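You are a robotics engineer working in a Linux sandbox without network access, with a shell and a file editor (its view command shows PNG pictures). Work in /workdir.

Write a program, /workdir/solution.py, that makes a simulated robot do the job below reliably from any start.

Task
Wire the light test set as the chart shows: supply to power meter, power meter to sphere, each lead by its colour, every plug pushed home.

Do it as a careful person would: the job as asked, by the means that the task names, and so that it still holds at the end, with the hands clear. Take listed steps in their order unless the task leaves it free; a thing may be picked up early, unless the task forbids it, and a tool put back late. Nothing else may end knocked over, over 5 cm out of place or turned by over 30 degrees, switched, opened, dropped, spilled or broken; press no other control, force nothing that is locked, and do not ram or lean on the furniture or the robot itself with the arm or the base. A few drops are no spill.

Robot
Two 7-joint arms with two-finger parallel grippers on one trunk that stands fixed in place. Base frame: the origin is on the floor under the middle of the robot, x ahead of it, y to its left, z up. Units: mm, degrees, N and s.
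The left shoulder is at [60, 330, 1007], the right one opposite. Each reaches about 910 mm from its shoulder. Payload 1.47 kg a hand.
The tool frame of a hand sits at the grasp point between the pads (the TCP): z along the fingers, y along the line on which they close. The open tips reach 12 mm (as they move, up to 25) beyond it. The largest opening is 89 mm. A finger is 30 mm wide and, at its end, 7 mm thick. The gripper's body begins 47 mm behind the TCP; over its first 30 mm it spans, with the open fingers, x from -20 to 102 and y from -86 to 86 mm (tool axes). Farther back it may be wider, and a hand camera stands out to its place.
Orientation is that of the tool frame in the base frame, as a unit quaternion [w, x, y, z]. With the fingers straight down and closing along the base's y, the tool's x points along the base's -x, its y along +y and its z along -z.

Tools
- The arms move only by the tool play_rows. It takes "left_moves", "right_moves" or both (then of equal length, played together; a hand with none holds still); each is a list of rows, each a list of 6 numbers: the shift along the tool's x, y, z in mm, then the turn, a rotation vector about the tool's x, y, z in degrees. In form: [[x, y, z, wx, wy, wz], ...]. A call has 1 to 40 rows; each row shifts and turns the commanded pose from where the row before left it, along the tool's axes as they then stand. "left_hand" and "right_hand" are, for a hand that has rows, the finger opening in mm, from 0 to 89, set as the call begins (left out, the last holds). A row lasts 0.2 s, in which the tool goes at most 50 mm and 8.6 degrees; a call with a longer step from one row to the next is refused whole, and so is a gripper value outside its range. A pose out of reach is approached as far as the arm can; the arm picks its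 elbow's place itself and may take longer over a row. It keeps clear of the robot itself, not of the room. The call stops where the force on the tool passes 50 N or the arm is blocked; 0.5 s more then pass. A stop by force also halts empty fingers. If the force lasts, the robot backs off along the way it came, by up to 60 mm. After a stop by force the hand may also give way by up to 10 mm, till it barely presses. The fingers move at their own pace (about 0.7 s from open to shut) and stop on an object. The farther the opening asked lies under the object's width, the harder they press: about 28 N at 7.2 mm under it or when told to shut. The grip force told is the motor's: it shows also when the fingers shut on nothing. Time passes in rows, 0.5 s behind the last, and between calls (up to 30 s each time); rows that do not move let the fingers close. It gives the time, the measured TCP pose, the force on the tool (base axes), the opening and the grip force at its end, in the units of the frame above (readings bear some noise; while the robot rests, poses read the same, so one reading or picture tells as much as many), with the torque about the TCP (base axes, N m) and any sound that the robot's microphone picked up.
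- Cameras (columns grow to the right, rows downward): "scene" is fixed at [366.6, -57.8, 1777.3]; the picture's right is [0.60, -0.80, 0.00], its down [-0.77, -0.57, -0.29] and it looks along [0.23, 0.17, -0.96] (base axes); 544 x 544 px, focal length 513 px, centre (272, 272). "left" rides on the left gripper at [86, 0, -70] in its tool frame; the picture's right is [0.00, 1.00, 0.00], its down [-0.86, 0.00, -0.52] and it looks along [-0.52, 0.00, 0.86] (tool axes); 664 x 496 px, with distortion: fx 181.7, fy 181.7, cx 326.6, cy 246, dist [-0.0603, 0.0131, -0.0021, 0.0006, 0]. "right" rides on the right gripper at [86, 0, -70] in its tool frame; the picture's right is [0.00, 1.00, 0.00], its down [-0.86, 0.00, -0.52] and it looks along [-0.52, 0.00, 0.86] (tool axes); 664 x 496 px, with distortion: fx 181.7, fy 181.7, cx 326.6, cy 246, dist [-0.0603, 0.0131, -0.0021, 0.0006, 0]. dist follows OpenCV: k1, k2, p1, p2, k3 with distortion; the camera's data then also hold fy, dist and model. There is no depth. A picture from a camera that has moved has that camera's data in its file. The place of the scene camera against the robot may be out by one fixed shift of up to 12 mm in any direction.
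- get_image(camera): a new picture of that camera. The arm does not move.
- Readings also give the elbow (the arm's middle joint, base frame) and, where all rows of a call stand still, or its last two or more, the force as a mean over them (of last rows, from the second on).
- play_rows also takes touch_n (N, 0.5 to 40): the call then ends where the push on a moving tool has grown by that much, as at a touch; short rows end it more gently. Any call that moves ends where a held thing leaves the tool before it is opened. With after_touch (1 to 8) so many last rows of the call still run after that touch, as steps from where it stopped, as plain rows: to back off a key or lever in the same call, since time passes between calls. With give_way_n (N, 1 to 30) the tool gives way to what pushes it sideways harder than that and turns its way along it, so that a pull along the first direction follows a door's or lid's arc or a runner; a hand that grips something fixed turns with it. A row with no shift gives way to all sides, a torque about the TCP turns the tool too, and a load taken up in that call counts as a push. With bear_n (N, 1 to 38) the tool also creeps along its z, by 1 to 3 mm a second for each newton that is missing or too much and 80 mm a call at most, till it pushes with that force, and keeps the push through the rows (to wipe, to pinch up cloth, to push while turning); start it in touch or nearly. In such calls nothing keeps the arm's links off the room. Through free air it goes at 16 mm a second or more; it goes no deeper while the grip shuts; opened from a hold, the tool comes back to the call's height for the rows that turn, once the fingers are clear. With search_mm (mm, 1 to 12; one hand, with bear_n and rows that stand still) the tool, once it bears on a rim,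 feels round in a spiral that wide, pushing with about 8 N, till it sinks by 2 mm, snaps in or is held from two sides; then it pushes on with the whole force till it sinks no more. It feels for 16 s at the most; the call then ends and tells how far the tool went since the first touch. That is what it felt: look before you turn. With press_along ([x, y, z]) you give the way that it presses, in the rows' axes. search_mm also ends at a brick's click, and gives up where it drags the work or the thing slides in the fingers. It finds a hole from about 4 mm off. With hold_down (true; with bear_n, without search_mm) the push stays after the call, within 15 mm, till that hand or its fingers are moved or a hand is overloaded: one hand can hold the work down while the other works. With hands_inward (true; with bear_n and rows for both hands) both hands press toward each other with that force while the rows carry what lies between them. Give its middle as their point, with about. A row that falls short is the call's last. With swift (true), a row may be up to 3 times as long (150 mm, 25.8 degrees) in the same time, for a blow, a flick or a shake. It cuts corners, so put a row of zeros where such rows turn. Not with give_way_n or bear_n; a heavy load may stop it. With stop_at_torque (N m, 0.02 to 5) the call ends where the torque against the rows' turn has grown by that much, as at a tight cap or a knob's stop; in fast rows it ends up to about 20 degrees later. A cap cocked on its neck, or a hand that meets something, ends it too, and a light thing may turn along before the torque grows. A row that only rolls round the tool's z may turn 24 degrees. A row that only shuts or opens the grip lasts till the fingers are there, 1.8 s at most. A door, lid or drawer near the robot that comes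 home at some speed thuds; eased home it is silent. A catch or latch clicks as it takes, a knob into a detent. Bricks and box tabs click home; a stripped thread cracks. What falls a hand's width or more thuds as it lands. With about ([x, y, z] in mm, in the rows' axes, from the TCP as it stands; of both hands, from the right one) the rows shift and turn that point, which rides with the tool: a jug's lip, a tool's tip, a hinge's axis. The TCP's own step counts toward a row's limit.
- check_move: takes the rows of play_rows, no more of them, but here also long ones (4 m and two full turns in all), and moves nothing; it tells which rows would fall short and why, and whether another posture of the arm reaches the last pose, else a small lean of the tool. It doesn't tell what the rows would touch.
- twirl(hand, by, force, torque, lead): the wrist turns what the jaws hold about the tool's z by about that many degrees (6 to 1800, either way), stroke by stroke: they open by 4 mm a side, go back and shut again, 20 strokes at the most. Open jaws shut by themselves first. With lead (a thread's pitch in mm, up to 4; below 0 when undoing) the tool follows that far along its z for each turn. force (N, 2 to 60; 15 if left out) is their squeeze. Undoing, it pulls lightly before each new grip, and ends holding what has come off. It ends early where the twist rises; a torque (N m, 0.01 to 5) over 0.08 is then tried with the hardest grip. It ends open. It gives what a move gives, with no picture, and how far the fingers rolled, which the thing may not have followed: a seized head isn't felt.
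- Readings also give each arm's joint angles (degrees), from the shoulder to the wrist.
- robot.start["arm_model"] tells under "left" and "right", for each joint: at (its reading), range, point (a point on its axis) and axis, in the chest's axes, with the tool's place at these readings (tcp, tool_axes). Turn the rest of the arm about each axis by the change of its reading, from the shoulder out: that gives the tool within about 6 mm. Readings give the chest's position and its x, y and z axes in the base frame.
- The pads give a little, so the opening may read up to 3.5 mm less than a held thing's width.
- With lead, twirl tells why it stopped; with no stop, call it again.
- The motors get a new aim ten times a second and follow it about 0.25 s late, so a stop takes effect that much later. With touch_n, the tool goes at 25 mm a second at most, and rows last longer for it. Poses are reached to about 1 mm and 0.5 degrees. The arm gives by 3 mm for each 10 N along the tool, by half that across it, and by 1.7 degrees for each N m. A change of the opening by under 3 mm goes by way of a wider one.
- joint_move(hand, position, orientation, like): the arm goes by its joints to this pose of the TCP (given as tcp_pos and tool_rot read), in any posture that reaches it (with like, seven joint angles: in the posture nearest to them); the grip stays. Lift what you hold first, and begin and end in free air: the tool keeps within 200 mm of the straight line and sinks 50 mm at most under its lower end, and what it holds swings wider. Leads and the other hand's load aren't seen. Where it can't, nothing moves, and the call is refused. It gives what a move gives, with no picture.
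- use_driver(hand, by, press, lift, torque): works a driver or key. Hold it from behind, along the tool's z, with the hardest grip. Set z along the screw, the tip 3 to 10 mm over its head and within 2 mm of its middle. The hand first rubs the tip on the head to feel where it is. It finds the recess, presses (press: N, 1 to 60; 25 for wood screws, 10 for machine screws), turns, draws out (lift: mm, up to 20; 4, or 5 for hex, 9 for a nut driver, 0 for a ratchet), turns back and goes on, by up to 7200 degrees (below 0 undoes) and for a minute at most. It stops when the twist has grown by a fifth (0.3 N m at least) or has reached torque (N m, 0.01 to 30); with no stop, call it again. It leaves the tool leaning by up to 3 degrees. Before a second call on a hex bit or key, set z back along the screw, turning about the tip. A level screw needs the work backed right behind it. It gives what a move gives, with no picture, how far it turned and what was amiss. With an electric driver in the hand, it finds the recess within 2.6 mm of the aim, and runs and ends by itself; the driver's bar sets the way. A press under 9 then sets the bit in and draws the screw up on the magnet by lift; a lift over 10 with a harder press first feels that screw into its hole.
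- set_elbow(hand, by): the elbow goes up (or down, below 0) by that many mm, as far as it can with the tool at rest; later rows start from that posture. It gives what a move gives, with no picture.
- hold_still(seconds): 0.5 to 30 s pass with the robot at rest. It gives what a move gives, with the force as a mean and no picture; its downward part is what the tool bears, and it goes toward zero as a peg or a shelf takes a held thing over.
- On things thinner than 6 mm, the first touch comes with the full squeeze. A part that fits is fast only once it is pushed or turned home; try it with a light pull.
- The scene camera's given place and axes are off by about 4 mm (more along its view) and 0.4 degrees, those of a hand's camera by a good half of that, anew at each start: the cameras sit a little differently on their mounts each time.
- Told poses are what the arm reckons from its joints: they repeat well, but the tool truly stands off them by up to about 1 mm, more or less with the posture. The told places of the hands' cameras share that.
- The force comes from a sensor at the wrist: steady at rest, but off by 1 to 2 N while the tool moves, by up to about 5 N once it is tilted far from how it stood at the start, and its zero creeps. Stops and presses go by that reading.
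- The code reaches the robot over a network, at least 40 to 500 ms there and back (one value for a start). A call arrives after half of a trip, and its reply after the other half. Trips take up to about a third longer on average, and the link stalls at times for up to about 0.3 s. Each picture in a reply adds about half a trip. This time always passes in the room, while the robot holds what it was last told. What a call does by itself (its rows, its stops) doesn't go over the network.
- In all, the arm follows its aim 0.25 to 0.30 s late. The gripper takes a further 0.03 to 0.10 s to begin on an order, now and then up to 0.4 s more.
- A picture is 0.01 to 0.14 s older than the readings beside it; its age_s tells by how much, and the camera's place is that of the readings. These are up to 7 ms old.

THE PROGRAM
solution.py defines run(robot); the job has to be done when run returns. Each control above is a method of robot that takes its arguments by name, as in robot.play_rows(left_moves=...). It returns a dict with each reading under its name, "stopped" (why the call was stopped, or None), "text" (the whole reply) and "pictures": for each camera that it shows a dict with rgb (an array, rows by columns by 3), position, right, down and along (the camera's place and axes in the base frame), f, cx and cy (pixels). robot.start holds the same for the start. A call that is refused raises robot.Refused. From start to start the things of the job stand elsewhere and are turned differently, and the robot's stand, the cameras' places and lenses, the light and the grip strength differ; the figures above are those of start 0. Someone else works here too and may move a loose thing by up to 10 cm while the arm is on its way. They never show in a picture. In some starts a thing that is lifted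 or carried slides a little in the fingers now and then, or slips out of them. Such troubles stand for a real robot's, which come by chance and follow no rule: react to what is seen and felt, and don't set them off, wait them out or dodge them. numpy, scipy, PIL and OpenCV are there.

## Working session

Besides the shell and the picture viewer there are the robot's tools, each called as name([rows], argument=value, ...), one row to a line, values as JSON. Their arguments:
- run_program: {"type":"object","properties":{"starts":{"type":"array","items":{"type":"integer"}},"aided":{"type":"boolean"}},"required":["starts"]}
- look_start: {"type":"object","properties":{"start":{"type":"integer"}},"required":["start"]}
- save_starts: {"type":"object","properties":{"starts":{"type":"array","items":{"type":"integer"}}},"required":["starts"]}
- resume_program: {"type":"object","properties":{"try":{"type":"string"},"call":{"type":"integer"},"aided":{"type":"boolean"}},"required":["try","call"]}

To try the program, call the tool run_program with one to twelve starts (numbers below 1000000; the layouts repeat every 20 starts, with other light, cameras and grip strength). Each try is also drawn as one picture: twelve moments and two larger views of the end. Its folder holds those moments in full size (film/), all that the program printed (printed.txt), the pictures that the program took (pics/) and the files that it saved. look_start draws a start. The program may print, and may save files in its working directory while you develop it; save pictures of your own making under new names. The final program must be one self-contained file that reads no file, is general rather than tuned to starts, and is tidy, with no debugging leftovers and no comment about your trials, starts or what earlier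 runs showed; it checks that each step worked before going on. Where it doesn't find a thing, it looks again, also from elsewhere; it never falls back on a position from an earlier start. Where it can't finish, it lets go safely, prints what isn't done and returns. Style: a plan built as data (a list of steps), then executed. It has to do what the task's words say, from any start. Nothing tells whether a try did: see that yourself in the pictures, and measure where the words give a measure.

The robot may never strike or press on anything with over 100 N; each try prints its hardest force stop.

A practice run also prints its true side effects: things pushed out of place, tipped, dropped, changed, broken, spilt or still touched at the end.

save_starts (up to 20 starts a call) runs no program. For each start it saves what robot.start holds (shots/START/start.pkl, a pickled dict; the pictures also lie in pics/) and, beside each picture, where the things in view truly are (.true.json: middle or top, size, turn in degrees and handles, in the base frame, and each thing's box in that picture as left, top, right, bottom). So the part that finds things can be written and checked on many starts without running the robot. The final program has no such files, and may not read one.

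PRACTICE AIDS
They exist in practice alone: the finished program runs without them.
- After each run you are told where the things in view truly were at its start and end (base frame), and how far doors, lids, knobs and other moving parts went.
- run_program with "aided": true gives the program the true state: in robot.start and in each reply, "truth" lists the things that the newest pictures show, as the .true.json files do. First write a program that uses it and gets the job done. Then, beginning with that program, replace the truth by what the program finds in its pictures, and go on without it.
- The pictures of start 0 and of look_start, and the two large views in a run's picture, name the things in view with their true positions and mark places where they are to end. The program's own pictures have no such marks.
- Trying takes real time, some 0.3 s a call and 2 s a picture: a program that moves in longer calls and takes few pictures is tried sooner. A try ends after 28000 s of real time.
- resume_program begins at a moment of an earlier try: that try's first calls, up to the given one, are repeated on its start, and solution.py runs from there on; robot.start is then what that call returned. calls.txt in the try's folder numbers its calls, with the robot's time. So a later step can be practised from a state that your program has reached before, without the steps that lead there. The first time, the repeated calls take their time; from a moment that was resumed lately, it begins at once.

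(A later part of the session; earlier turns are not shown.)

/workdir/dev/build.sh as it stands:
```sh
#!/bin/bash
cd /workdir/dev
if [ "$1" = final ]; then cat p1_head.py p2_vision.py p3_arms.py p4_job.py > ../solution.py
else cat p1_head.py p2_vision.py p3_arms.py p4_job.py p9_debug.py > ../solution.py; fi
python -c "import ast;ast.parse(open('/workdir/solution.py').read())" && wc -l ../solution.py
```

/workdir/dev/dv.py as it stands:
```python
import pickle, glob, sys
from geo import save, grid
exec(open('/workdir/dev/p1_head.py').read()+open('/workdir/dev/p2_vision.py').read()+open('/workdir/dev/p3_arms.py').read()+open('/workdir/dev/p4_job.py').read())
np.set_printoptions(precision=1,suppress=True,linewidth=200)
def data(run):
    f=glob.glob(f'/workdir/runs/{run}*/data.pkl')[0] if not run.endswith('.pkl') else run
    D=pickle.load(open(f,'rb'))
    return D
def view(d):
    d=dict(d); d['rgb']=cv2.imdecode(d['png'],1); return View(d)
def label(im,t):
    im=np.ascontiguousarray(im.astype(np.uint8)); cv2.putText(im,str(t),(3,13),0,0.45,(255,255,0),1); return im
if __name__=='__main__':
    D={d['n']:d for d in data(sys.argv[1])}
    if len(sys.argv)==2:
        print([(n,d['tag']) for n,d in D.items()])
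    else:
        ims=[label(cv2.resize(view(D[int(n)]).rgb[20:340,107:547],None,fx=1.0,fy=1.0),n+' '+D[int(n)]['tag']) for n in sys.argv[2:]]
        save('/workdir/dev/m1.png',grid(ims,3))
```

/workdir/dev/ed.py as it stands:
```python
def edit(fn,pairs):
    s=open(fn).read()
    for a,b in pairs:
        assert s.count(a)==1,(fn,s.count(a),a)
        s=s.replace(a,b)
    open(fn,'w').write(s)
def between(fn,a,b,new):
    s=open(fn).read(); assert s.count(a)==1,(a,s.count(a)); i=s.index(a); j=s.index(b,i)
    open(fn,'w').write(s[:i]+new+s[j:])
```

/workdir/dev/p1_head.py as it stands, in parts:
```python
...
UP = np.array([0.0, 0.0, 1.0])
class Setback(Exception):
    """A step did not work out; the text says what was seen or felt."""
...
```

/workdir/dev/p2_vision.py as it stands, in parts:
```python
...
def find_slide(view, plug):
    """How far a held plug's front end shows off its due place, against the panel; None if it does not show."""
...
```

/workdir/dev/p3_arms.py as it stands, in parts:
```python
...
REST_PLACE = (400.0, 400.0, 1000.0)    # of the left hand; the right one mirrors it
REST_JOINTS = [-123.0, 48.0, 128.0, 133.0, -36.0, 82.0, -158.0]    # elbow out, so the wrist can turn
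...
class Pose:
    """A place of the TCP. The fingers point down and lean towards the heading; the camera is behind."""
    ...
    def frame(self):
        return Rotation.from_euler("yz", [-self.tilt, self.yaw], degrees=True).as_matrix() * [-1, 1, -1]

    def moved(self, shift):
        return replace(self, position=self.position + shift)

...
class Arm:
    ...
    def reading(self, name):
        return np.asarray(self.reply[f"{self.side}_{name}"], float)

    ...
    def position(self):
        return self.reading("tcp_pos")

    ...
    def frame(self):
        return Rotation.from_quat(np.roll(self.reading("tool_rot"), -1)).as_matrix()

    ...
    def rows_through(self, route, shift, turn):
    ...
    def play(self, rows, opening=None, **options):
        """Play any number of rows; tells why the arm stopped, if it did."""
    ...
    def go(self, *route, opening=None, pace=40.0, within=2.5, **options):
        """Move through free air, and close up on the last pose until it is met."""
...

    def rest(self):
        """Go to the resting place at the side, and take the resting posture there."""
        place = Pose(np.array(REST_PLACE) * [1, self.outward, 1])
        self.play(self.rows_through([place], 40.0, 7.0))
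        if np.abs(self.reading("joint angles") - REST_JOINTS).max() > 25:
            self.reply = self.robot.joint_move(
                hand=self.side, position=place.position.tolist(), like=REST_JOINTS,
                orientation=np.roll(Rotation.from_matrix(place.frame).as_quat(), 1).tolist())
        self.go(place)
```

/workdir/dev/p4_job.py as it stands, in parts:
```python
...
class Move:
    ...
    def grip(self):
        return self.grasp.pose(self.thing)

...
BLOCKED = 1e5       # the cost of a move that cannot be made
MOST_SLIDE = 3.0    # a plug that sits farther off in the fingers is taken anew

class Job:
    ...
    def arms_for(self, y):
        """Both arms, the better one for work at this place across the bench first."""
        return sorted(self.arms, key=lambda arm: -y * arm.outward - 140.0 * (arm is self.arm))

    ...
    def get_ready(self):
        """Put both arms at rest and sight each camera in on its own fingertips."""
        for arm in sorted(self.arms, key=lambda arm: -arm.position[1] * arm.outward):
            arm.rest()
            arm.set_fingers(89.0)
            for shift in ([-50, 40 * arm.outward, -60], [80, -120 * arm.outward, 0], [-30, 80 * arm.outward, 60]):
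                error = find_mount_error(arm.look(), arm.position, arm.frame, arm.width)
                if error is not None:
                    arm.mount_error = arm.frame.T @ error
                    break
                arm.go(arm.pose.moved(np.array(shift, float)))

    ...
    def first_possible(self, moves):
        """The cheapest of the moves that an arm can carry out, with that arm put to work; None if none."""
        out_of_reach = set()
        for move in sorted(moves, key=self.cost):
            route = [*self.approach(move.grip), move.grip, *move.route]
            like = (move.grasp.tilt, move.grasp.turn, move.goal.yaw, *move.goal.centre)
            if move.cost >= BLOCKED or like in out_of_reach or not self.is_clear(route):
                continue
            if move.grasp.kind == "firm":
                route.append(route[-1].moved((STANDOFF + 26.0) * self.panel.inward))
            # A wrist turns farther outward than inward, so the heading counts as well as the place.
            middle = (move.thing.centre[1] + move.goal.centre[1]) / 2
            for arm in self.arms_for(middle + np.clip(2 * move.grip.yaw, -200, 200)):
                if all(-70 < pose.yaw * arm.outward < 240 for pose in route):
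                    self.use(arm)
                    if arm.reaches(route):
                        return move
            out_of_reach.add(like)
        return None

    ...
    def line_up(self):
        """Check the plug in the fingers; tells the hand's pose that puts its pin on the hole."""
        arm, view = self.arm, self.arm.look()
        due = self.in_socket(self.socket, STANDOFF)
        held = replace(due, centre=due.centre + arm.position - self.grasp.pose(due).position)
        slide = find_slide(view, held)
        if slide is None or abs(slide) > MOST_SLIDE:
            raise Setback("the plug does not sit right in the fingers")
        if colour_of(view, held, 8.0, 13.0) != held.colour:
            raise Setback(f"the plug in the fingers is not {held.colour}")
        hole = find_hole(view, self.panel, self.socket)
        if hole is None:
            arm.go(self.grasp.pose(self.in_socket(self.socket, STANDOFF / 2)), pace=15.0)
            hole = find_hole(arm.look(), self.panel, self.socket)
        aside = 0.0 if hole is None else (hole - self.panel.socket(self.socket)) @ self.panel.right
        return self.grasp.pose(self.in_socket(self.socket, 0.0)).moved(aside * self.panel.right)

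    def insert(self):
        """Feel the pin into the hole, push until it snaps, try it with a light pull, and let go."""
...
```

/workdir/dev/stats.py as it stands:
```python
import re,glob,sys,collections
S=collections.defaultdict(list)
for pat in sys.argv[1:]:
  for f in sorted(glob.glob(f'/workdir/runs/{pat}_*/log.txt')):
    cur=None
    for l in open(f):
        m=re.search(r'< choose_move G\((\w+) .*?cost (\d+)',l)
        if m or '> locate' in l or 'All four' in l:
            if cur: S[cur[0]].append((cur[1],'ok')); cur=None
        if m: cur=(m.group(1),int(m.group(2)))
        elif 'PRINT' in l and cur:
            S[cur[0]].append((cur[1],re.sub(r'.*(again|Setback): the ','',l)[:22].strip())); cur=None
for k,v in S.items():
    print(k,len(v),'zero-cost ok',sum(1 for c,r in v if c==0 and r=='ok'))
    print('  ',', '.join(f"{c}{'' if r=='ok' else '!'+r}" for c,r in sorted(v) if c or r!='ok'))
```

```bash
cd /workdir/dev && cat p2_vision.py
```

```text
# ---------------------------------------------------------------------- vision

FINGER_ROW = 8    # the fingers begin at least this many rows under a picture's centre


@lru_cache(maxsize=None)
def lens_rays(shape, fx, fy, cx, cy, dist):
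    """The direction of each pixel in the camera's axes."""
    rows, cols = np.indices(shape, dtype=float)
    seen_x, seen_y = (cols - cx) / fx, (rows - cy) / fy
    x, y = seen_x, seen_y
    for _ in range(25):
        bent_x, bent_y = distort(x, y, dist)
        x, y = x + 0.6 * (seen_x - bent_x), y + 0.6 * (seen_y - bent_y)
    return unit(np.dstack([x, y, np.ones(shape)]))


def distort(x, y, dist):
    k1, k2, p1, p2, k3 = dist
    r2 = x * x + y * y
    gain = 1 + r2 * (k1 + r2 * (k2 + r2 * k3))
    return (x * gain + 2 * p1 * x * y + p2 * (r2 + 2 * x * x),
            y * gain + p1 * (r2 + 2 * y * y) + 2 * p2 * x * y)


class View:
    """A hand camera's picture together with the place it was taken from."""

    def __init__(self, picture, mount_error=0.0):
        self.rgb = np.asarray(picture["rgb"], np.float32)
        self.origin = np.asarray(picture["position"], float) + mount_error
        self.axes = np.array([picture["right"], picture["down"], picture["along"]], float)
        self.lens = (picture["f"], picture.get("fy", picture["f"]), picture["cx"] - 0.5, picture["cy"] - 0.5)
        self.dist = tuple(float(k) for k in picture.get("dist", [0] * 5))
        self.grey = self.rgb.mean(axis=2)
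        self.usable = np.indices(self.grey.shape)[0] < self.lens[3] + FINGER_ROW

    @cached_property
    def rays(self):
        return lens_rays(self.grey.shape, *self.lens, self.dist) @ self.axes

    def keep_to_bench(self, panel, bench):
        """Leave out the pixels that look past the bench in front of the panel."""
        fall = np.maximum(-self.rays[..., 2:], 1e-3)
        self.usable &= panel.gap(self.origin + self.rays * (self.origin[2] - bench) / fall) > 4.0

    def project(self, points):
        local = (points - self.origin) @ self.axes.T
        depth = np.maximum(local[..., 2], 1e-3)
        x, y = distort(np.clip(local[..., 0] / depth, -4, 4), np.clip(local[..., 1] / depth, -4, 4), self.dist)
        fx, fy, cx, cy = self.lens
        return np.stack([cx + fx * x, cy + fy * y], axis=-1)

    def sample(self, image, points):
        """The image's values where these points (rows by columns by 3) show; 0 outside it."""
        pixels = self.project(points).astype(np.float32)
        return cv2.remap(image.astype(np.float32), pixels[..., 0], pixels[..., 1], cv2.INTER_LINEAR)

    def colours_at(self, points):
        return self.sample(self.rgb, points) + 10.0

    @cached_property
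    def chroma(self):
        rgb = cv2.GaussianBlur(self.rgb, (0, 0), 0.6) + 10.0
        return np.log(rgb[..., ::2] / rgb[..., 1:2])

    @cached_property
    def mat(self):
        """Pixels that show the bench's green mat."""
        red, blue = self.chroma[..., 0], self.chroma[..., 1]
        return (red < -0.2) & (blue < -0.1) & (blue > -0.55) & self.usable

    @cached_property
    def shares(self):
        """For each lead's colour, how much of each pixel it fills, judged against the mat nearby."""
        weight = ndimage.binary_erosion(self.mat, iterations=2).astype(np.float32)
        spread = [cv2.GaussianBlur(np.dstack([self.chroma * weight[..., None], weight]), (0, 0), sigma)
                  for sigma in (6, 30)]
        total = spread[0] + 0.02 * spread[1] + 1e-6 * np.array([-1.0, -0.27, 1.0])
        ground = total[..., :2] / total[..., 2:]
        red, blue = self.chroma[..., 0], self.chroma[..., 1]
        cores = {"red": (red > 0.3) & (blue > -0.5), "yellow": (red > -0.35) & (blue < -0.5), "blue": blue > 0.17}
        # A bright colour's blurred rim passes through grey.
        rims = ndimage.binary_dilation(cores["red"] | cores["yellow"] | cores["blue"], iterations=3)
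        cores["black"] = (red > -0.35) & ~rims
        nearest = np.argmin([cv2.distanceTransform((~core).astype(np.uint8), cv2.DIST_L2, 3)
                             for core in cores.values()], axis=0)
        shares = {}
        for k, colour in enumerate(cores):
            way = np.array(CHROMA[colour]) - ground
            along = ((self.chroma - ground) * way).sum(axis=2) / (way * way).sum(axis=2)
            shares[colour] = np.clip(along, 0, 1) * (nearest == k) * self.usable
        return shares

    def others(self, colour):
        """How much of each pixel the other leads fill."""
        return sum(share for other, share in self.shares.items() if other != colour)


def sheet(centre, right, down, half_width, half_height, step):
    """A grid of points on a plane, laid out like a picture."""
    cols, rows = (np.arange(-round(half / step), round(half / step) + 1) * step for half in (half_width, half_height))
    return centre + cols[None, :, None] * right + rows[:, None, None] * down


def ring_pattern(reach, step):
    """A socket as it looks from the front: dark hole, grey ring, light panel."""
    half = round(reach / step)
    radius = np.hypot(*np.mgrid[-half:half + 1, -half:half + 1]) * step
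    edge = lambda at: np.clip((radius - at) / max(step, 1.5) + 0.5, 0, 1)
    return (0.6 * edge(HOLE_RADIUS) + 0.4 * edge(RING_RADIUS)).astype(np.float32)


def disc(size):
    return cv2.getStructuringElement(cv2.MORPH_ELLIPSE, (size, size))


def match(image, pattern):
    """The likeness of the image to the pattern round each pixel, from -1 to 1."""
    rows, cols = (size // 2 for size in pattern.shape)
    likeness = cv2.matchTemplate(image, pattern, cv2.TM_CCOEFF_NORMED)
    return np.pad(likeness, ((rows, rows), (cols, cols)), constant_values=-1)


def best_place(points, likeness):
    index = np.unravel_index(np.argmax(likeness), likeness.shape)
    return points[index], float(likeness[index])


@dataclass
class Panel:
    """The instruments' common front: the first socket's place and the way the plugs go in."""
    first: np.ndarray
    yaw: float

    @property
    def inward(self):
        return heading(self.yaw)

    @property
    def right(self):
        return heading(self.yaw - 90)

    def socket(self, name):
        return self.first + SOCKET_ROW[name] * self.right

    def gap(self, points):
        """How far the points lie in front of the panel."""
        return (self.first - points) @ self.inward


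def find_mount_error(view, position, frame, width):
    """How far the camera truly sits from its told place, judged by the open fingertips; None if unclear."""
    step, lines, misses = 0.2, [], []
    for side in (-1, 1):
        box = (np.array(OPEN_FINGER) + [0, width / 2, 0]) * [1, side, 1]
        tip = position + frame @ [box[1, 0] - 4.0, box[0, 1], box[1, 2]]
        ahead = unit(np.cross(frame[:, 1], tip - view.origin))
        rays = (sheet(tip, frame[:, 1], ahead, 12, 10, step) - view.origin) @ frame
        ends = (box - (view.origin - position) @ frame) / rays[..., None, :]
        beside = ends.min(axis=2).max(axis=2) > ends.max(axis=2).min(axis=2)
        points = sheet(tip, frame[:, 1], ahead, 24, 22, step)
        tone = np.log(view.colours_at(points)[..., 1])
        place, likeness = best_place(points, match(tone, cv2.GaussianBlur(beside.astype(np.float32), (0, 0), 3)))
        if likeness < 0.8:
            return None
        sight = unit(place - view.origin)
        lines.append(np.eye(3) - np.outer(sight, sight))
        misses.append(lines[-1] @ (tip - view.origin))
    return np.linalg.solve(sum(lines), sum(misses))


def find_hole(view, panel, socket):
    """The socket's hole as it shows between the fingers; None if it does not."""
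    points = sheet(panel.socket(socket), panel.right, -UP, 11, 12, 0.2)
    place, likeness = best_place(points, match(view.sample(view.grey, points), ring_pattern(5, 0.2)))
    return place if likeness > 0.7 else None


def spot_sockets(view):
    """Points on the lines of sight to the sockets, by name, and a first guess of the panel."""
    step, right = 2.0, heading(-90)
    pattern = ring_pattern(14, step)
    shifts = [round(offset / step) for offset in SOCKET_ROW.values()]
    best, first = 0.0, None
    for distance in 120 * 1.015 ** np.arange(105):
        points = sheet(view.origin + [distance, 0, -200], right, -UP, 760, 130, step)
        likeness = ndimage.maximum_filter(match(view.sample(view.grey, points), pattern), 5).clip(0) ** 2
        width = likeness.shape[1] - shifts[-1]
        place, score = best_place(points, sum(likeness[:, shift:shift + width] for shift in shifts))
        if score > best:
            best, first = score, place
    sights = {}
    if first is not None:
        for name, offset in SOCKET_ROW.items():
            points = sheet(first + offset * right, right, -UP, 24, 24, 0.5)
            place, likeness = best_place(points, match(view.sample(view.grey, points), ring_pattern(13, 0.5)))
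            if likeness > 0.6:
                sights[name] = place
    return sights, first


def find_panel(views):
    """Fit the row of sockets to what the views show of it; None where they do not agree."""
    sights, guess = [], None
    for view in views:
        found, first = spot_sockets(view)
        if len(found) >= 5:
            sights += [(name, view.origin, unit(place - view.origin)) for name, place in found.items()]
            guess = first
    if len({name for name, _, _ in sights}) < len(SOCKET_ROW):
        return None

    def misses(x):
        panel = Panel(x[:3], x[3])
        return np.concatenate([np.cross(panel.socket(name) - origin, ray) for name, origin, ray in sights])

    fit = optimize.least_squares(misses, [*guess, 0.0], loss="soft_l1", f_scale=2.0)
    return Panel(fit.x[:3], fit.x[3]) if np.sqrt(np.mean(fit.fun ** 2)) < 3.0 else None


@dataclass
class Rod:
    """A round piece of a lead, reaching from start to end along its axis."""
    centre: np.ndarray
    axis: np.ndarray
    radius: float
    start: float
    end: float

    def cover(self, origin, rays, margin=0.0):
        """How much of each line of sight the rod covers, with a pixel's worth of blur."""
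        radius, start, end = self.radius + margin, self.start - margin, self.end + margin
        offset = origin - self.centre
        blur = np.linalg.norm(offset) / 400
        along = rays @ self.axis
        across = rays - along[..., None] * self.axis
        across2 = np.maximum((across * across).sum(axis=-1), 1e-6)
        aside = offset - (offset @ self.axis) * self.axis
        nearest = -(across @ aside) / across2
        miss = np.linalg.norm(aside + nearest[..., None] * across, axis=-1)
        chord = np.abs(along) * np.sqrt(np.maximum(radius ** 2 - miss ** 2, 0) / across2)
        at = offset @ self.axis + nearest * along
        inside = np.minimum(radius - miss, np.minimum(at + chord - start, end - at + chord) * np.sqrt(across2))
        return 0.5 + 0.5 * np.tanh(0.5 * inside / blur)


def cover(rods, origin, rays, margin=0.0):
    return np.max([rod.cover(origin, rays, margin) for rod in rods], axis=0)


@dataclass
class Plug:
    """A level plug: its colour, the middle of its body, the way its pin points, and how well it matched."""
    colour: str
    centre: np.ndarray
    yaw: float
    misfit: float = 0.0

    @property
    def axis(self):
        return heading(self.yaw)

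    @property
    def shell(self):
        """The coloured parts: body and sleeve."""
        return [Rod(self.centre, self.axis, PLUG_RADIUS + 0.2, -BODY_END, BODY_END),
                Rod(self.centre, self.axis, SLEEVE_RADIUS, SLEEVE_END, 0.0)]

    @property
    def pin(self):
        return Rod(self.centre, self.axis, CABLE_RADIUS, BODY_END, PIN_END)

    @property
    def tail(self):
        """The cable's first stretch."""
        return Rod(self.centre, self.axis, CABLE_RADIUS, SLEEVE_END - 20.0, SLEEVE_END)

    def masked(self, view, points):
        """How much of what the view shows at these points is this plug."""
        rays = unit(points - view.origin)
        own = view.sample(view.shares[self.colour], points)
        own *= cover([*self.shell, self.tail], view.origin, rays, 2.5) > 0.5
        return np.maximum(own, self.pin.cover(view.origin, rays, 2.0) > 0.5)


class Stretch(Plug):
    """A short stretch of bare cable, held like a plug; its axis points to the plug's end of the lead."""

    def masked(self, view, points):
        rod = Rod(self.centre, self.axis, CABLE_RADIUS, -60.0, 60.0)
        own = view.sample(view.shares[self.colour], points)
        return own * (rod.cover(view.origin, unit(points - view.origin), 8.0) > 0.5)


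def fit_plug(view, guess):
    """Move a plug's outline onto the pixels of its colour, passing over those that other leads hide."""
    sight = guess.centre - view.origin
    near = view.usable & (view.rays @ unit(sight) > np.cos(np.arctan(38 / np.linalg.norm(sight))))
    hidden = ndimage.binary_dilation(view.others(guess.colour) > 0.3)[near]
    rays, target = view.rays[near], np.clip((view.shares[guess.colour][near] - 0.2) / 0.5, 0, 1)
    placed = lambda x: Plug(guess.colour, np.array([x[0], x[1], guess.centre[2]]), wrap(x[2]))
    x = [*guess.centre[:2], guess.yaw]
    for _ in range(2):
        plug = placed(x)
        shell = cover(plug.shell, view.origin, rays) > 0.5
        ends = cover([plug.pin, plug.tail], view.origin, rays, 1.5) > 0.5
        used = (cover(plug.shell, view.origin, rays, 5.0) > 0.5) & (shell | ~ends) & ~hidden
        if (used & shell).sum() < 20:
            return replace(guess, misfit=np.inf)
        fit = optimize.least_squares(lambda p: cover(placed(p).shell, view.origin, rays[used]) - target[used], x,
                                     x_scale=[1, 1, 4], diff_step=1e-4, max_nfev=15)
        x = fit.x
    plug = placed(x)
    shell = cover(plug.shell, view.origin, rays)
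    shown = max(shell[used].sum(), 1.0)
    return replace(plug, misfit=float(np.sum(fit.fun ** 2) / shown + 0.15 * (1 - shown / max(shell.sum(), 1.0))))


def trace_cable(view, plug, length):
    """The cable from the plug's rear end on, as stretches 6 mm apart, as far as it can be followed."""
    scent = cv2.GaussianBlur(view.shares[plug.colour] + 0.5 * view.others(plug.colour), (0, 0), 1.0)
    point, yaw, path = plug.centre + SLEEVE_END * plug.axis - 3.0 * UP, plug.yaw, []
    turns = np.arange(-27.0, 28.0, 3.0)
    for _ in range(round(length / 6.0)):
        fan = point - np.arange(4.0, 15.0, 2.0)[:, None, None] * np.array([heading(yaw + turn) for turn in turns])
        strength = view.sample(scent, fan).mean(axis=0) - 0.002 * np.abs(turns)
        if strength.max() < 0.2:
            break
        yaw += turns[np.argmax(strength)]
        point = point - 6.0 * heading(yaw)
        path.append(Stretch(plug.colour, point, yaw))
    return path


def right_way_round(view, plug):
    """What speaks for the way the plug points: a cable behind it, best of its own colour, and the panel ahead."""
    tail = [view.sample(view.shares[plug.colour], part.centre[None, None]).item() > 0.3
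            for part in trace_cable(view, plug, 48.0)]
    return 0.015 * (len(tail) + sum(tail)) + 0.025 * plug.axis[0] - plug.misfit


def underpasses(view, plug, colour):
    """The places where the plug's cable goes out of sight under a lead of this colour, and soon comes out again."""
    path = [plug, *trace_cable(view, plug, CABLE_LENGTH / 2)]
    points = np.concatenate([sheet(part.centre, heading(part.yaw - 90), -part.axis, 8, 3, 1.0) for part in path])
    tone, own = np.log(view.colours_at(points)), view.sample(view.shares[plug.colour], points)
    unlike = np.linalg.norm(tone - np.median(tone[own >= 0.8 * own.max()], axis=0), axis=2).min(axis=1)
    seen = np.pad(own.max(axis=1) > 0.45, 20, constant_values=(True, False))
    followed = np.logical_and.accumulate(ndimage.binary_closing(seen, np.ones(40))[20:-20])
    bench = view.sample(cv2.morphologyEx(view.mat.astype(np.uint8), cv2.MORPH_CLOSE, disc(25)), points)
    met = view.sample(view.shares[colour], points).max(axis=1) > 0.4
    return points[followed & met & (unlike > 0.4) & (bench.min(axis=1) > 0.99)].mean(axis=1)


def find_plugs(view, colour, bench, seated):
    """The loose plugs of one colour that the view shows from steeply above, best match first."""
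    foot = np.array([*view.origin[:2], bench + PLUG_RADIUS])
    points = sheet(foot, heading(-90), heading(180), 330, 330, 1.0)
    steep = np.linalg.norm(points - foot, axis=2) < 1.3 * (view.origin[2] - foot[2])
    free = np.zeros(points.shape[:2], np.uint8)
    mat = np.argwhere(ndimage.binary_opening(view.sample(view.mat, points) > 0.5, iterations=4))
    if len(mat) > 2:
        cv2.fillConvexPoly(free, cv2.convexHull(mat[:, ::-1].astype(np.int32)), 1)
    for plug in seated:
        if plug.colour == colour:
            free[cover(plug.shell, view.origin, unit(points - view.origin), 3.0) > 0.5] = 0
    own = (view.sample(view.shares[colour], points) > 0.45) * free
    across = (view.sample(view.others(colour), points) > 0.3) * cv2.dilate(own, disc(11))
    plugs = []
    for solid in (own, own | across):
        labels, count = ndimage.label(cv2.morphologyEx(solid, cv2.MORPH_OPEN, disc(9)))
        for label in range(1, count + 1):
            blob = labels == label
            if not 130 < own[blob].sum() < 2500 or steep[blob].mean() < 0.5:
                continue
            middle, long_way = points[blob].mean(axis=0), np.linalg.eigh(np.cov(points[blob][:, :2].T))[1][:, 1]
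            if any(np.linalg.norm(middle - plug.centre) < 12 and plug.misfit < 0.1 for plug in plugs):
                continue
            yaw = np.degrees(np.arctan2(long_way[1], long_way[0]))
            both_ways = [fit_plug(view, Plug(colour, middle, yaw + turn)) for turn in (0, 180)]
            plugs.append(max(both_ways, key=lambda plug: right_way_round(view, plug)))
    return distinct(plug for plug in plugs if plug.misfit < 0.28)


def distinct(plugs):
    """The best match of each plug that was seen more than once, best first."""
    kept = []
    for plug in sorted(plugs, key=lambda p: p.misfit):
        if all(np.linalg.norm(plug.centre - other.centre) > 13 for other in kept):
            kept.append(plug)
    return kept


def in_the_way(views, points, thing):
    """How many of the points hold something other than this plug or stretch, by all views that show them."""
    taken, shown = np.ones(points.shape[:2], bool), np.zeros(points.shape[:2], bool)
    for view in views:
        usable = view.sample(view.usable, points) > 0.99
        taken &= ~usable | (view.sample(view.others(None), points) - thing.masked(view, points) > 0.4)
        shown |= usable
    return int((taken & shown).sum())


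def crossing(view, share, start, end):
    """How much of the strip between two places is filled by these shares of the view's pixels."""
    way = unit((end - start) * [1, 1, 0])
    strip = sheet((start + end) / 2, np.cross(way, UP), way, 10, np.linalg.norm(end - start) / 2 + 15, 2.0)
    return int((view.sample(share, strip) > 0.4).sum())


def colour_of(view, plug, start, end):
    """The lead's colour nearest to that of the plug's top between two places on its axis."""
    middle = plug.centre + (start + end) / 2 * plug.axis + (PLUG_RADIUS - 1.0) * UP
    rgb = np.median(view.colours_at(sheet(middle, heading(plug.yaw - 90), plug.axis, 2, (end - start) / 2, 1.0)),
                    axis=(0, 1))
    return min(CHROMA, key=lambda name: np.linalg.norm(np.log(rgb[::2] / rgb[1]) - CHROMA[name]))


def find_slide(view, plug):
    """How far a held plug's front end shows off its due place, against the panel; None if it does not show."""
    step, front, right = 0.25, plug.centre + BODY_END * plug.axis, heading(plug.yaw - 90)
    ahead = unit(np.cross(right, front - view.origin))
    edge = front + PLUG_RADIUS * (UP @ ahead) * ahead
    window = sheet(edge, right, ahead, 5, 6, step)
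    pattern = cover(plug.shell, view.origin, unit(window - view.origin)).astype(np.float32)
    points = sheet(edge, right, ahead, 5.5, 16, step)
    tone = np.log(view.colours_at(points))
    likeness = np.max([np.abs(match(image, pattern))
                       for image in (tone[..., 1], tone[..., 0] - tone[..., 2])], axis=0)
    likeness[match(tone[..., 1], pattern) == -1] = 0
    place, score = best_place(points, likeness)
    return float((place - edge) @ ahead) if score > 0.7 else None


def shows_plug(view, plug):
    """Whether the view shows a plug of this colour, with its cable, standing out of the panel here."""
    tail = sheet(plug.centre + (SLEEVE_END - 6.0) * plug.axis, heading(plug.yaw - 90), plug.axis, 5, 6, 1.0)
    cable = view.sample(view.shares[plug.colour], tail).max(axis=1)
    return colour_of(view, plug, -12.0, -4.0) == plug.colour and np.median(cable) > 0.45
```

```bash
cd /workdir/dev && cat p9_debug.py ed.py summ.sh story.sh mv.py
```

```text
# ======================= development hook (not part of the final program)
import pickle as _pickle, time as _time, traceback as _tb, builtins as _bi
np.set_printoptions(precision=1, suppress=True, linewidth=220)
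_run = run
_LOG = None
_TRUTH = [None]
_DATA = []
_T = [0.0]
def _log(*a):
    _bi.print(f"[{_T[0]:6.1f}]", *a, file=_LOG, flush=True)
def print(*a):
    _log("PRINT", *a)
    if not str(a[0]).startswith("Setback"): _bi.print(*[str(x)[:110] for x in a])
class _Spy:
    def __init__(s, r): s._r = r; s.start = r.start; s.Refused = r.Refused; s.n = 0
    def __getattr__(s, name):
        f = getattr(s._r, name)
        def call(**k):
            r = f(**k); s.n += 1
            if r.get("truth"): _TRUTH[0] = r["truth"]
            if "time_s" in r: _T[0] = r["time_s"]
            if name == "check_move":
                if "every row" not in r["text"]: _log("    check", r["text"][:160].replace("\n", " | "))
            elif name == "get_image":
                _log("    picture", k, s.n)
            else:
                h = k.get("hand") or ("left" if "left_moves" in k else "right")
                o = {a: b for a, b in k.items() if "moves" not in a and a not in ("press_along", "like", "orientation", "position", "hand")}
                extra = [l for l in r["text"].splitlines() if l.startswith("heard") or "went" in l]
                R = Rotation.from_quat(np.roll(r[h + "_tool_rot"], -1)).as_matrix()
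                _log(f"    #{s.n}", name, h[0], len(k.get(h + "_moves", [])), o, "p", np.array(r[h + "_tcp_pos"]),
                     "ytr", np.degrees([np.arctan2(-R[0, 1], R[1, 1]), np.arctan2(-R[2, 0], -R[2, 2]), R[2, 1]]),
                     "F", np.array(r[h + "_contact_force"]), "w", r[h + "_gripper_width"], "J", np.array(r[h + "_joint angles"]).round().astype(int)[[0, 1, 6]], (r["stopped"] or "")[:70], *extra)
            return r
        return call
def _true(colour, near):
    T = [t for t in (_TRUTH[0] or []) if t["name"] == colour + " plug"]
    if not T: return None
    t = min(T, key=lambda t: np.linalg.norm(np.array(t["centre"]) - near))
    return np.array(t["centre"]) - 3 * heading(t["yaw"] + 90), wrap(t["yaw"] + 90)
def _short(x):
    if isinstance(x, Plug):
        t = _true(x.colour, x.centre)
        e = "" if t is None or x.misfit == 0 else f" err({(x.centre - t[0]) @ x.axis:.1f},{(x.centre - t[0]) @ heading(x.yaw + 90):.1f},{x.centre[2] - t[0][2]:.1f},{wrap(x.yaw - t[1]):.1f})"
        return f"<{x.colour} {x.centre} {x.yaw:.0f} m{x.misfit:.2f}{e}>"
    if isinstance(x, (list, tuple)): return "[" + ", ".join(_short(v) for v in x) + "]"
    if isinstance(x, (View, Job, Arm)): return ""
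    if isinstance(x, Move): return f"{_short(x.grasp)} cost {x.cost:.0f} back {x.back:.0f} {_short(x.thing)} to {x.goal.centre} {x.goal.yaw:.0f}"
    if isinstance(x, Grasp): return f"G({x.kind} o{x.opening:.0f} t{x.tilt:.0f} a{x.along:.0f} c{x.clearance} r{x.turn:.0f})"
    return str(x)
def _trace(owner, name):
    f = getattr(owner, name) if owner else globals()[name]
    def g(*a, **k):
        if owner is Job: _log(">", name, a[0].socket)
        r = f(*a, **k)
        if r is not None: _log("<", name, _short(r))
        return r
    setattr(owner, name, g) if owner else globals().__setitem__(name, g)
for _n in ("locate", "lower_lead", "look_again", "choose_move", "take", "put_down", "insert", "reseat"):
    if hasattr(Job, _n): _trace(Job, _n)
for _n in ("find_mount_error", "find_hole", "find_panel", "find_slide"):
    if _n in globals(): _trace(None, _n)
_tr = Job.traps
def _traps(self, views, plug, socket):
    r = _tr(self, views, plug, socket)
    if r: _log("   TRAPS", socket, len(r), np.mean(r, axis=0))
    return r
Job.traps = _traps
_itw = in_the_way
def in_the_way(views, points, thing):
    n = _itw(views, points, thing)
    return n
_sp = shows_plug
def shows_plug(view, plug):
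    r = _sp(view, plug); _log("      shows", plug.colour, plug.centre, r, colour_of(view, plug, -10.0, 0.0)); return r
_look = Arm.look
def _look2(self):
    import sys
    v = _look(self); fr = sys._getframe(1); tag = fr.f_code.co_name
    job = fr.f_locals.get("self")
    d = dict(tag=tag, side=self.side, png=cv2.imencode(".png", v.rgb.astype(np.uint8))[1], position=v.origin, right=v.axes[0], down=v.axes[1], along=v.axes[2],
             f=v.lens[0], fy=v.lens[1], cx=v.lens[2], cy=v.lens[3], dist=v.dist, tcp=self.position, frame=self.frame, truth=_TRUTH[0], time=_T[0], n=self.robot.n,
             colour=fr.f_locals.get("colour"), socket=getattr(job, "socket", None))
    if tag == "line_up": d["colour"] = SOCKET_COLOUR[job.socket]
    if isinstance(job, Job) and job.panel is not None:
        d.update(first=job.panel.first.copy(), yaw=job.panel.yaw, bench=job.bench, wired=set(job.wired), grasp=job.grasp and vars(job.grasp).copy())
        if job.grasp is not None and d["colour"]:
            t = _true(d["colour"], self.position)
            if t is not None:
                nominal = job.grasp.pose(Plug("", np.zeros(3), self.pose.yaw))
                _log("    INHAND true-nominal", t[0] - (self.position - nominal.position), "yaw", round(t[1], 1))
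    _DATA.append(d)
    return v
Arm.look = _look2
def run(robot):
    global _LOG
    _LOG = open("log.txt", "w"); t0 = _time.time()
    try:
        _run(_Spy(robot))
    except Exception:
        _log(_tb.format_exc()); _bi.print("CRASH", _tb.format_exc()[-400:])
    _log("real seconds", round(_time.time() - t0))
    _pickle.dump(_DATA, open("data.pkl", "wb"))
def edit(fn,pairs):
    s=open(fn).read()
    for a,b in pairs:
        assert s.count(a)==1,(fn,s.count(a),a)
        s=s.replace(a,b)
    open(fn,'w').write(s)
def between(fn,a,b,new):
    s=open(fn).read(); assert s.count(a)==1,(a,s.count(a)); i=s.index(a); j=s.index(b,i)
    open(fn,'w').write(s[:i]+new+s[j:])
#!/bin/bash
# one-line summary per run dir
for d in "$@"; do
  f=$d/log.txt
  echo "== $(basename $d) $(tail -1 $f | cut -c1-40) takes=$(grep -c '> take' $f) light=$(grep -c 'G(light' $f) cable=$(grep -c 'G(cable' $f) reseat=$(grep -c '> reseat' $f) jm=$(grep -c joint_move $f) nosnap=$(grep search_mm $f | grep -vc snap) falseshows=$(grep 'shows' $f | tail -8 | grep -c False)"
  grep -E 'PRINT|Traceback|Error' $f | grep -v 'All four' | cut -c1-120 | uniq -c -s 9 | head -8
done
#!/bin/bash
grep -E 'choose_move G|< lower_lead|TRAPS|PRINT|picture|> reseat' /workdir/runs/$1/log.txt | sed -E "s/ m[0-9.]+( err\([^)]*\))?//g; s/< choose_move //; s/ +/ /g; s/.*picture.* ([0-9]+)$/@\1/; s/PRINT Setback//; s/stopped in row.*//" | tr '\n' ' ' | sed -E 's/ (\[ ?[0-9]+\.[0-9]\])/\n\1/g' | cut -c1-190
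"""mv.py run:n,n,n run:n,n -> montage"""
from dv import *
ims=[]
for a in sys.argv[1:]:
    run,ns=a.split(':'); D={d['n']:d for d in pickle.load(open(f'/workdir/runs/{run}/data.pkl','rb'))}
    for n in ns.split(','):
        ims.append(label(view(D[int(n)]).rgb[0:300,127:527],f"{run[4:]} {n}"))
save('/workdir/dev/m1.png',grid(ims,3))
```

```bash
cd /workdir/dev && cp -r /workdir/dev /tmp/dev_backup_$(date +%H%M) 2>/dev/null; cat > /tmp/e1.py <<'EOF'
import sys; sys.path.insert(0,'/workdir/dev')
from ed import *
edit('p4_job.py',[
("arm.mount_error = arm.frame.T @ error","arm.mount_error += arm.frame.T @ error"),
("""        if slide is None or abs(slide) > MOST_SLIDE:
            raise Setback("the plug does not sit right in the fingers")
""","""        setbacks = self.setbacks[self.socket]
        if setbacks < 3 if slide is None else abs(slide) > MOST_SLIDE + setbacks:
            raise Setback("the plug does not sit right in the fingers")
"""),
("""            middle = (move.thing.centre[1] + move.goal.centre[1]) / 2
            for arm in self.arms_for(middle + np.clip(2 * move.grip.yaw, -200, 200)):
""","""            for arm in self.arms_for(move.goal.centre[1] + np.clip(2 * move.grip.yaw, -200, 200)):
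"""),
])
between('p3_arms.py',"    def rest(self):","        self.go(place)\n","""    def rest(self):
        \"\"\"Go to the resting place at the side, and take the resting posture there.\"\"\"
        place = Pose(np.array(REST_PLACE) * [1, self.outward, 1])
        for lift in (0.0, 50.0, 100.0):
            self.play(self.rows_through([place.moved(lift * UP)], 40.0, 7.0))
            if np.abs(self.reading("joint angles") - REST_JOINTS).max() < 25:
                break
            with suppress(self.robot.Refused):
                self.reply = self.robot.joint_move(
                    hand=self.side, position=place.position.tolist(), like=REST_JOINTS,
                    orientation=np.roll(Rotation.from_matrix(place.frame).as_quat(), 1).tolist())
                break
""")
EOF
python /tmp/e1.py && tail -22 p3_arms.py; grep -n -B3 -A3 "PRINT" ../runs/015_start45/log.txt | head -60 | cut -c1-220
```

```text
        swing = np.degrees(np.arctan2(wide, high))
        if swing < 3.0:
            self.rest()
            self.go(pose)
        elif swing < ELBOW_SWING - 12.0:
            drop = (np.hypot(high, wide) * np.cos(np.radians(ELBOW_SWING)) - high) * np.linalg.norm(up)
            self.reply = self.robot.set_elbow(hand=self.side, by=float(drop))

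    def rest(self):
        """Go to the resting place at the side, and take the resting posture there."""
        place = Pose(np.array(REST_PLACE) * [1, self.outward, 1])
        for lift in (0.0, 50.0, 100.0):
            self.play(self.rows_through([place.moved(lift * UP)], 40.0, 7.0))
            if np.abs(self.reading("joint angles") - REST_JOINTS).max() < 25:
                break
            with suppress(self.robot.Refused):
                self.reply = self.robot.joint_move(
                    hand=self.side, position=place.position.tolist(), like=REST_JOINTS,
                    orientation=np.roll(Rotation.from_matrix(place.frame).as_quat(), 1).tolist())
                break
        self.go(place)

5-[   8.2]     picture {'camera': 'right'} 5
6-[   8.2] < find_mount_error [-1.1  2.3  5.9]
7-[  10.9]     #6 play_rows l 10 {} p [399.9 399.6 999.8] ytr [-0.1  0.  -0.1] F [ 0.2 -0.4 -0.6] w 88.8 J [  29  -31 -176] 
8:[  10.9] PRINT Setback: it found no way there; nothing moved.
9-[  11.7]     #7 play_rows l 1 {} p [399.8 400.4 999.4] ytr [-0. -0.  0.] F [-0.3  0.1 -0.4] w 88.8 J [  31  -32 -175] 
10-[  16.0]     #8 joint_move l 0 {} p [400.  400.2 999.7] ytr [-0.1 -0.1 -0. ] F [ 0.   0.1 -0.5] w 88.8 J [-119   51 -156] 
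11-[  17.0]     #9 play_rows l 2 {} p [ 400.3  400.1 1000.1] ytr [-0.1 -0.1 -0. ] F [ 0.3  0.2 -0.5] w 88.8 J [-119   51 -156] 
--
164-[ 217.5] > insert supply N
165-[ 217.5]     picture {'camera': 'right'} 135
166-[ 217.5] < find_slide -5.000000000000037
167:[ 217.5] PRINT Setback: the plug does not sit right in the fingers.
168-[ 217.5] > put_down supply N
169-[ 218.4]     #136 play_rows r 1 {'touch_n': 7.0} p [526.6  98.7 801.3] ytr [ 0.3 10.1 -0.1] F [-0.3  0.1 -0.2] w 14.0 J [   1   58 -101] 
170-[ 223.3]     #137 play_rows r 22 {'touch_n': 7.0} p [525.8  98.1 770.1] ytr [ 0.3 10.1 -0.1] F [-0.3  0.  -0.2] w 14.0 J [   2   60 -100] 
--
192-[ 256.9] > insert meter IN N
193-[ 256.9]     picture {'camera': 'right'} 155
194-[ 256.9] < find_slide -5.250000000000008
195:[ 256.9] PRINT Setback: the plug does not sit right in the fingers.
196-[ 256.9] > put_down meter IN N
197-[ 257.8]     #156 play_rows r 1 {'touch_n': 7.0} p [527.1 -61.1 801.3] ytr [-0.4  9.9 -0.1] F [-0.5 -0.1 -0.4] w 14.0 J [ -30   50 -105] 
198-[ 262.8]     #157 play_rows r 22 {'touch_n': 7.0} p [528.  -61.6 769.8] ytr [-0.4  9.9 -0.1] F [-0.6 -0.1 -0.3] w 14.0 J [ -27   52 -103] 
--
220-[ 294.9] > insert meter IN N
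221-[ 294.9]     picture {'camera': 'right'} 175
222-[ 294.9] < find_slide -4.7500000000000515
223:[ 294.9] PRINT Setback: the plug does not sit right in the fingers.
224-[ 294.9] > put_down meter IN N
225-[ 295.8]     #176 play_rows r 1 {'touch_n': 7.0} p [526.7 -62.  801.7] ytr [-0.3 10.1  0. ] F [-0.7 -0.1 -0.3] w 13.6 J [ -28   46 -106] 
226-[ 300.8]     #177 play_rows r 22 {'touch_n': 7.0} p [525.9 -61.4 770.3] ytr [-0.3 10.1  0. ] F [-0.4  0.  -0.2] w 13.6 J [ -26   50 -103] 
--
302-[ 406.7] > insert meter IN N
303-[ 406.7]     picture {'camera': 'right'} 245
304-[ 406.7] < find_slide -5.499999999999998
305:[ 406.7] PRINT Setback: the plug does not sit right in the fingers.
306-[ 406.7] > put_down meter IN N
307-[ 407.6]     #246 play_rows r 1 {'touch_n': 7.0} p [517.8 -61.3 802.7] ytr [ 0.1 15.1 -0. ] F [-0.2 -0.3 -0.3] w 14.0 J [ -25   38 -102] 
308-[ 412.6]     #247 play_rows r 22 {'touch_n': 7.0} p [517.1 -61.2 770.3] ytr [ 0.1 15.1 -0. ] F [-0.2 -0.1 -0.3] w 14.0 J [-22  41 -98] 
--
420-[ 575.5] > insert meter IN N
421-[ 575.5]     picture {'camera': 'right'} 344
422-[ 575.5] < find_slide -5.749999999999986
423:[ 575.5] PRINT Setback: the plug does not sit right in the fingers.
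424-[ 575.5] > put_down meter IN N
425-[ 576.4]     #345 play_rows r 1 {'touch_n': 7.0} p [519.  -60.9 802.2] ytr [-0.3 10.1  0. ] F [-0.2 -0.3 -0.5] w 13.6 J [ -30   48 -104] 
426-[ 581.4]     #346 play_rows r 22 {'touch_n': 7.0} p [518.3 -61.6 768.6] ytr [-0.3 10.1  0. ] F [-0.1 -0.4 -0.6] w 13.6 J [ -27   50 -102] 
--
453-[ 618.0] > insert meter IN N
454-[ 618.0]     picture {'camera': 'right'} 371
455-[ 618.0] < find_slide -5.499999999999979
456:[ 618.0] PRINT Setback: the plug does not sit right in the fingers.
457-[ 618.0] > put_down meter IN N
458-[ 618.9]     #372 play_rows r 1 {'touch_n': 7.0} p [517.7 -61.2 802.9] ytr [-0.2 14.7  0.1] F [ 0.  -0.1 -0.5] w 13.6 J [ -29   43 -100] 
459-[ 623.8]     #373 play_rows r 22 {'touch_n': 7.0} p [517.4 -62.2 770.8] ytr [-0.2 14.7  0.1] F [-0.5 -0.2 -0.7] w 13.6 J [-26  46 -97] 
--
586-[ 798.2] > insert meter IN N
587-[ 798.2]     picture {'camera': 'right'} 486
588-[ 798.2] < find_slide -5.5000000000000275
589:[ 798.2] PRINT Setback: the plug does not sit right in the fingers.
```

```bash
cd /workdir/dev && ./summ.sh ../runs/015_start* ../runs/014_start*; python stats.py 014 015 | tail -40
```

```text
== 015_start36 [ 527.0] real seconds 881 takes=10 light=2 cable=0 reseat=0 jm=3 nosnap=0 falseshows=0
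== 015_start38 [ 511.3] real seconds 862 takes=10 light=2 cable=0 reseat=0 jm=3 nosnap=0 falseshows=0
== 015_start40 [ 474.5] real seconds 816 takes=9 light=1 cable=0 reseat=0 jm=2 nosnap=0 falseshows=0
== 015_start41 [ 618.1] real seconds 908 takes=9 light=0 cable=0 reseat=0 jm=2 nosnap=1 falseshows=0
      1 [ 218.3] PRINT Setback: the plug did not snap into supply N.
== 015_start45 [1173.1] real seconds 1695 takes=30 light=9 cable=10 reseat=0 jm=3 nosnap=0 falseshows=0
      1 [  10.9] PRINT Setback: it found no way there; nothing moved.
      7 [ 217.5] PRINT Setback: the plug does not sit right in the fingers.
      1 [ 902.9] PRINT Setback: the fingers shut to 0.0 mm, which is not the width they went for.
      1 [1091.3] PRINT Setback: the plug does not sit right in the fingers.
      1 [1161.9] PRINT Setback: the fingers shut to 0.0 mm, which is not the width they went for.
      1 [1173.1] PRINT Not done: wire the supply to the power meter; look those leads over; wire the power meter to the sphere; 
== 015_start52 [ 490.9] real seconds 778 takes=9 light=0 cable=1 reseat=0 jm=2 nosnap=0 falseshows=0
== 015_start53 [ 678.6] real seconds 1166 takes=14 light=2 cable=1 reseat=0 jm=2 nosnap=0 falseshows=0
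      1 [ 148.7] PRINT Setback: the fingers did not come down on the bench.
      1 [ 183.4] PRINT Setback: the left arm was stopped: stopped in row 9 (left hand): the force on the tool changed by as much
      2 [ 417.2] PRINT Setback: the right arm was stopped: stopped in row 9 (right hand): the force on the tool changed by as mu
      1 [ 518.3] PRINT Setback: the fingers did not come down on the bench.
== 015_start58 [ 467.8] real seconds 777 takes=8 light=0 cable=0 reseat=0 jm=2 nosnap=0 falseshows=1
== 014_start21 [ 437.5] real seconds 708 takes=8 light=0 cable=0 reseat=0 jm=2 nosnap=0 falseshows=0
== 014_start22 [ 568.7] real seconds 918 takes=13 light=2 cable=2 reseat=0 jm=3 nosnap=0 falseshows=0
      1 [ 180.3] PRINT Setback: the fingers did not come down on the bench.
      1 [ 213.5] PRINT Setback: the fingers shut to 2.9 mm, which is not the width they went for.
== 014_start23 [ 531.5] real seconds 914 takes=12 light=2 cable=1 reseat=0 jm=2 nosnap=0 falseshows=0
      1 [ 272.6] PRINT Setback: the fingers did not come down on the bench.
      1 [ 299.5] PRINT Setback: a finger came down on something.
== 014_start24 [ 443.2] real seconds 708 takes=8 light=0 cable=0 reseat=0 jm=2 nosnap=0 falseshows=0
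== 014_start25 [ 539.7] real seconds 877 takes=11 light=1 cable=2 reseat=0 jm=2 nosnap=0 falseshows=0
== 014_start26 [ 456.9] real seconds 723 takes=8 light=0 cable=0 reseat=0 jm=2 nosnap=0 falseshows=0
== 014_start31 [ 437.3] real seconds 703 takes=8 light=0 cable=0 reseat=0 jm=2 nosnap=0 falseshows=0
== 014_start32 [ 557.7] real seconds 827 takes=9 light=0 cable=1 reseat=0 jm=2 nosnap=0 falseshows=0
== 014_start33 [ 470.1] real seconds 796 takes=10 light=1 cable=1 reseat=0 jm=2 nosnap=0 falseshows=0
      1 [ 136.7] PRINT Setback: the fingers shut to 2.8 mm, which is not the width they went for.
== 014_start35 [ 464.6] real seconds 725 takes=8 light=0 cable=0 reseat=0 jm=2 nosnap=0 falseshows=0
== 014_start38 [ 833.1] real seconds 1415 takes=16 light=2 cable=2 reseat=0 jm=4 nosnap=0 falseshows=0
      1 [ 368.3] PRINT Setback: the right arm was stopped: stopped in row 13 (right hand): the force on the tool changed by as m
      1 [ 418.3] PRINT Setback: the fingers did not come down on the bench.
      1 [ 542.1] PRINT Setback: the left arm was stopped: stopped in row 14 (left hand): the force on the tool changed by as muc
      1 [ 594.6] PRINT Setback: the right arm was stopped: stopped in row 9 (right hand): the force on the tool changed by as mu
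      1 [ 640.7] PRINT Setback: the right arm was stopped: stopped in row 8 (right hand): the force on the tool changed by as mu
      1 [ 697.1] PRINT Setback: the right arm was stopped: stopped in row 10 (right hand): the held thing left the tool; the com
== 014_start47 [ 507.2] real seconds 816 takes=9 light=0 cable=1 reseat=0 jm=2 nosnap=0 falseshows=0
firm 173 zero-cost ok 142
   0!fingers did not come d, 0!fingers did not come d, 0!left arm was stopped:, 0!plug did not snap into, 0!plug does not sit righ, 0!plug does not sit righ, 0!plug does not sit righ, 0!plug does not sit righ, 0!plug does not sit righ, 0!right arm was stopped:, 1!fingers did not come d, 1, 1, 1, 1, 1, 2, 2, 2, 6, 6, 6!plug does not sit righ, 6!right arm was stopped:, 8!fingers did not come d, 8, 9!plug does not sit righ, 9!plug does not sit righ, 29!fingers did not come d, 47, 65, 108!right arm was stopped:
light 24 zero-cost ok 0
   80![ 299.5] PRINT Setback, 80!fingers shut to 0.0 mm, 80!fingers shut to 0.0 mm, 80!left arm was stopped:, 80, 80, 80, 80, 80, 80, 80, 80, 80, 80, 80, 80, 80, 80!right arm was stopped:, 80!right arm was stopped:, 101, 104, 110!fingers shut to 2.8 mm, 113!fingers shut to 2.9 mm, 134!right arm was stopped:
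cable 22 zero-cost ok 0
   124, 124, 124, 124, 124, 124, 124, 124, 124, 124, 128, 132, 132, 136, 136, 136, 148, 148, 152, 152, 185, 214
```

```bash
cd /workdir/dev && cat > /tmp/e2.py <<'EOF'
import sys; sys.path.insert(0,'/workdir/dev')
from ed import *
edit('p4_job.py',[
("""        slide = find_slide(view, held)
        setbacks = self.setbacks[self.socket]
        if setbacks < 3 if slide is None else abs(slide) > MOST_SLIDE + setbacks:
""","""        slide, setbacks = find_slide(view, held), self.setbacks[self.socket]
        sits_right = setbacks > 2 if slide is None else abs(slide) <= MOST_SLIDE + setbacks
        if not sits_right:
"""),
("MOST_SLIDE = 3.0    # a plug that sits farther off in the fingers is taken anew",
 "MOST_SLIDE = 3.0    # a plug that sits farther off in the fingers is taken anew; 1 mm more for each setback"),
])
EOF
python /tmp/e2.py && ./build.sh
```

```text
1419 ../solution.py
```

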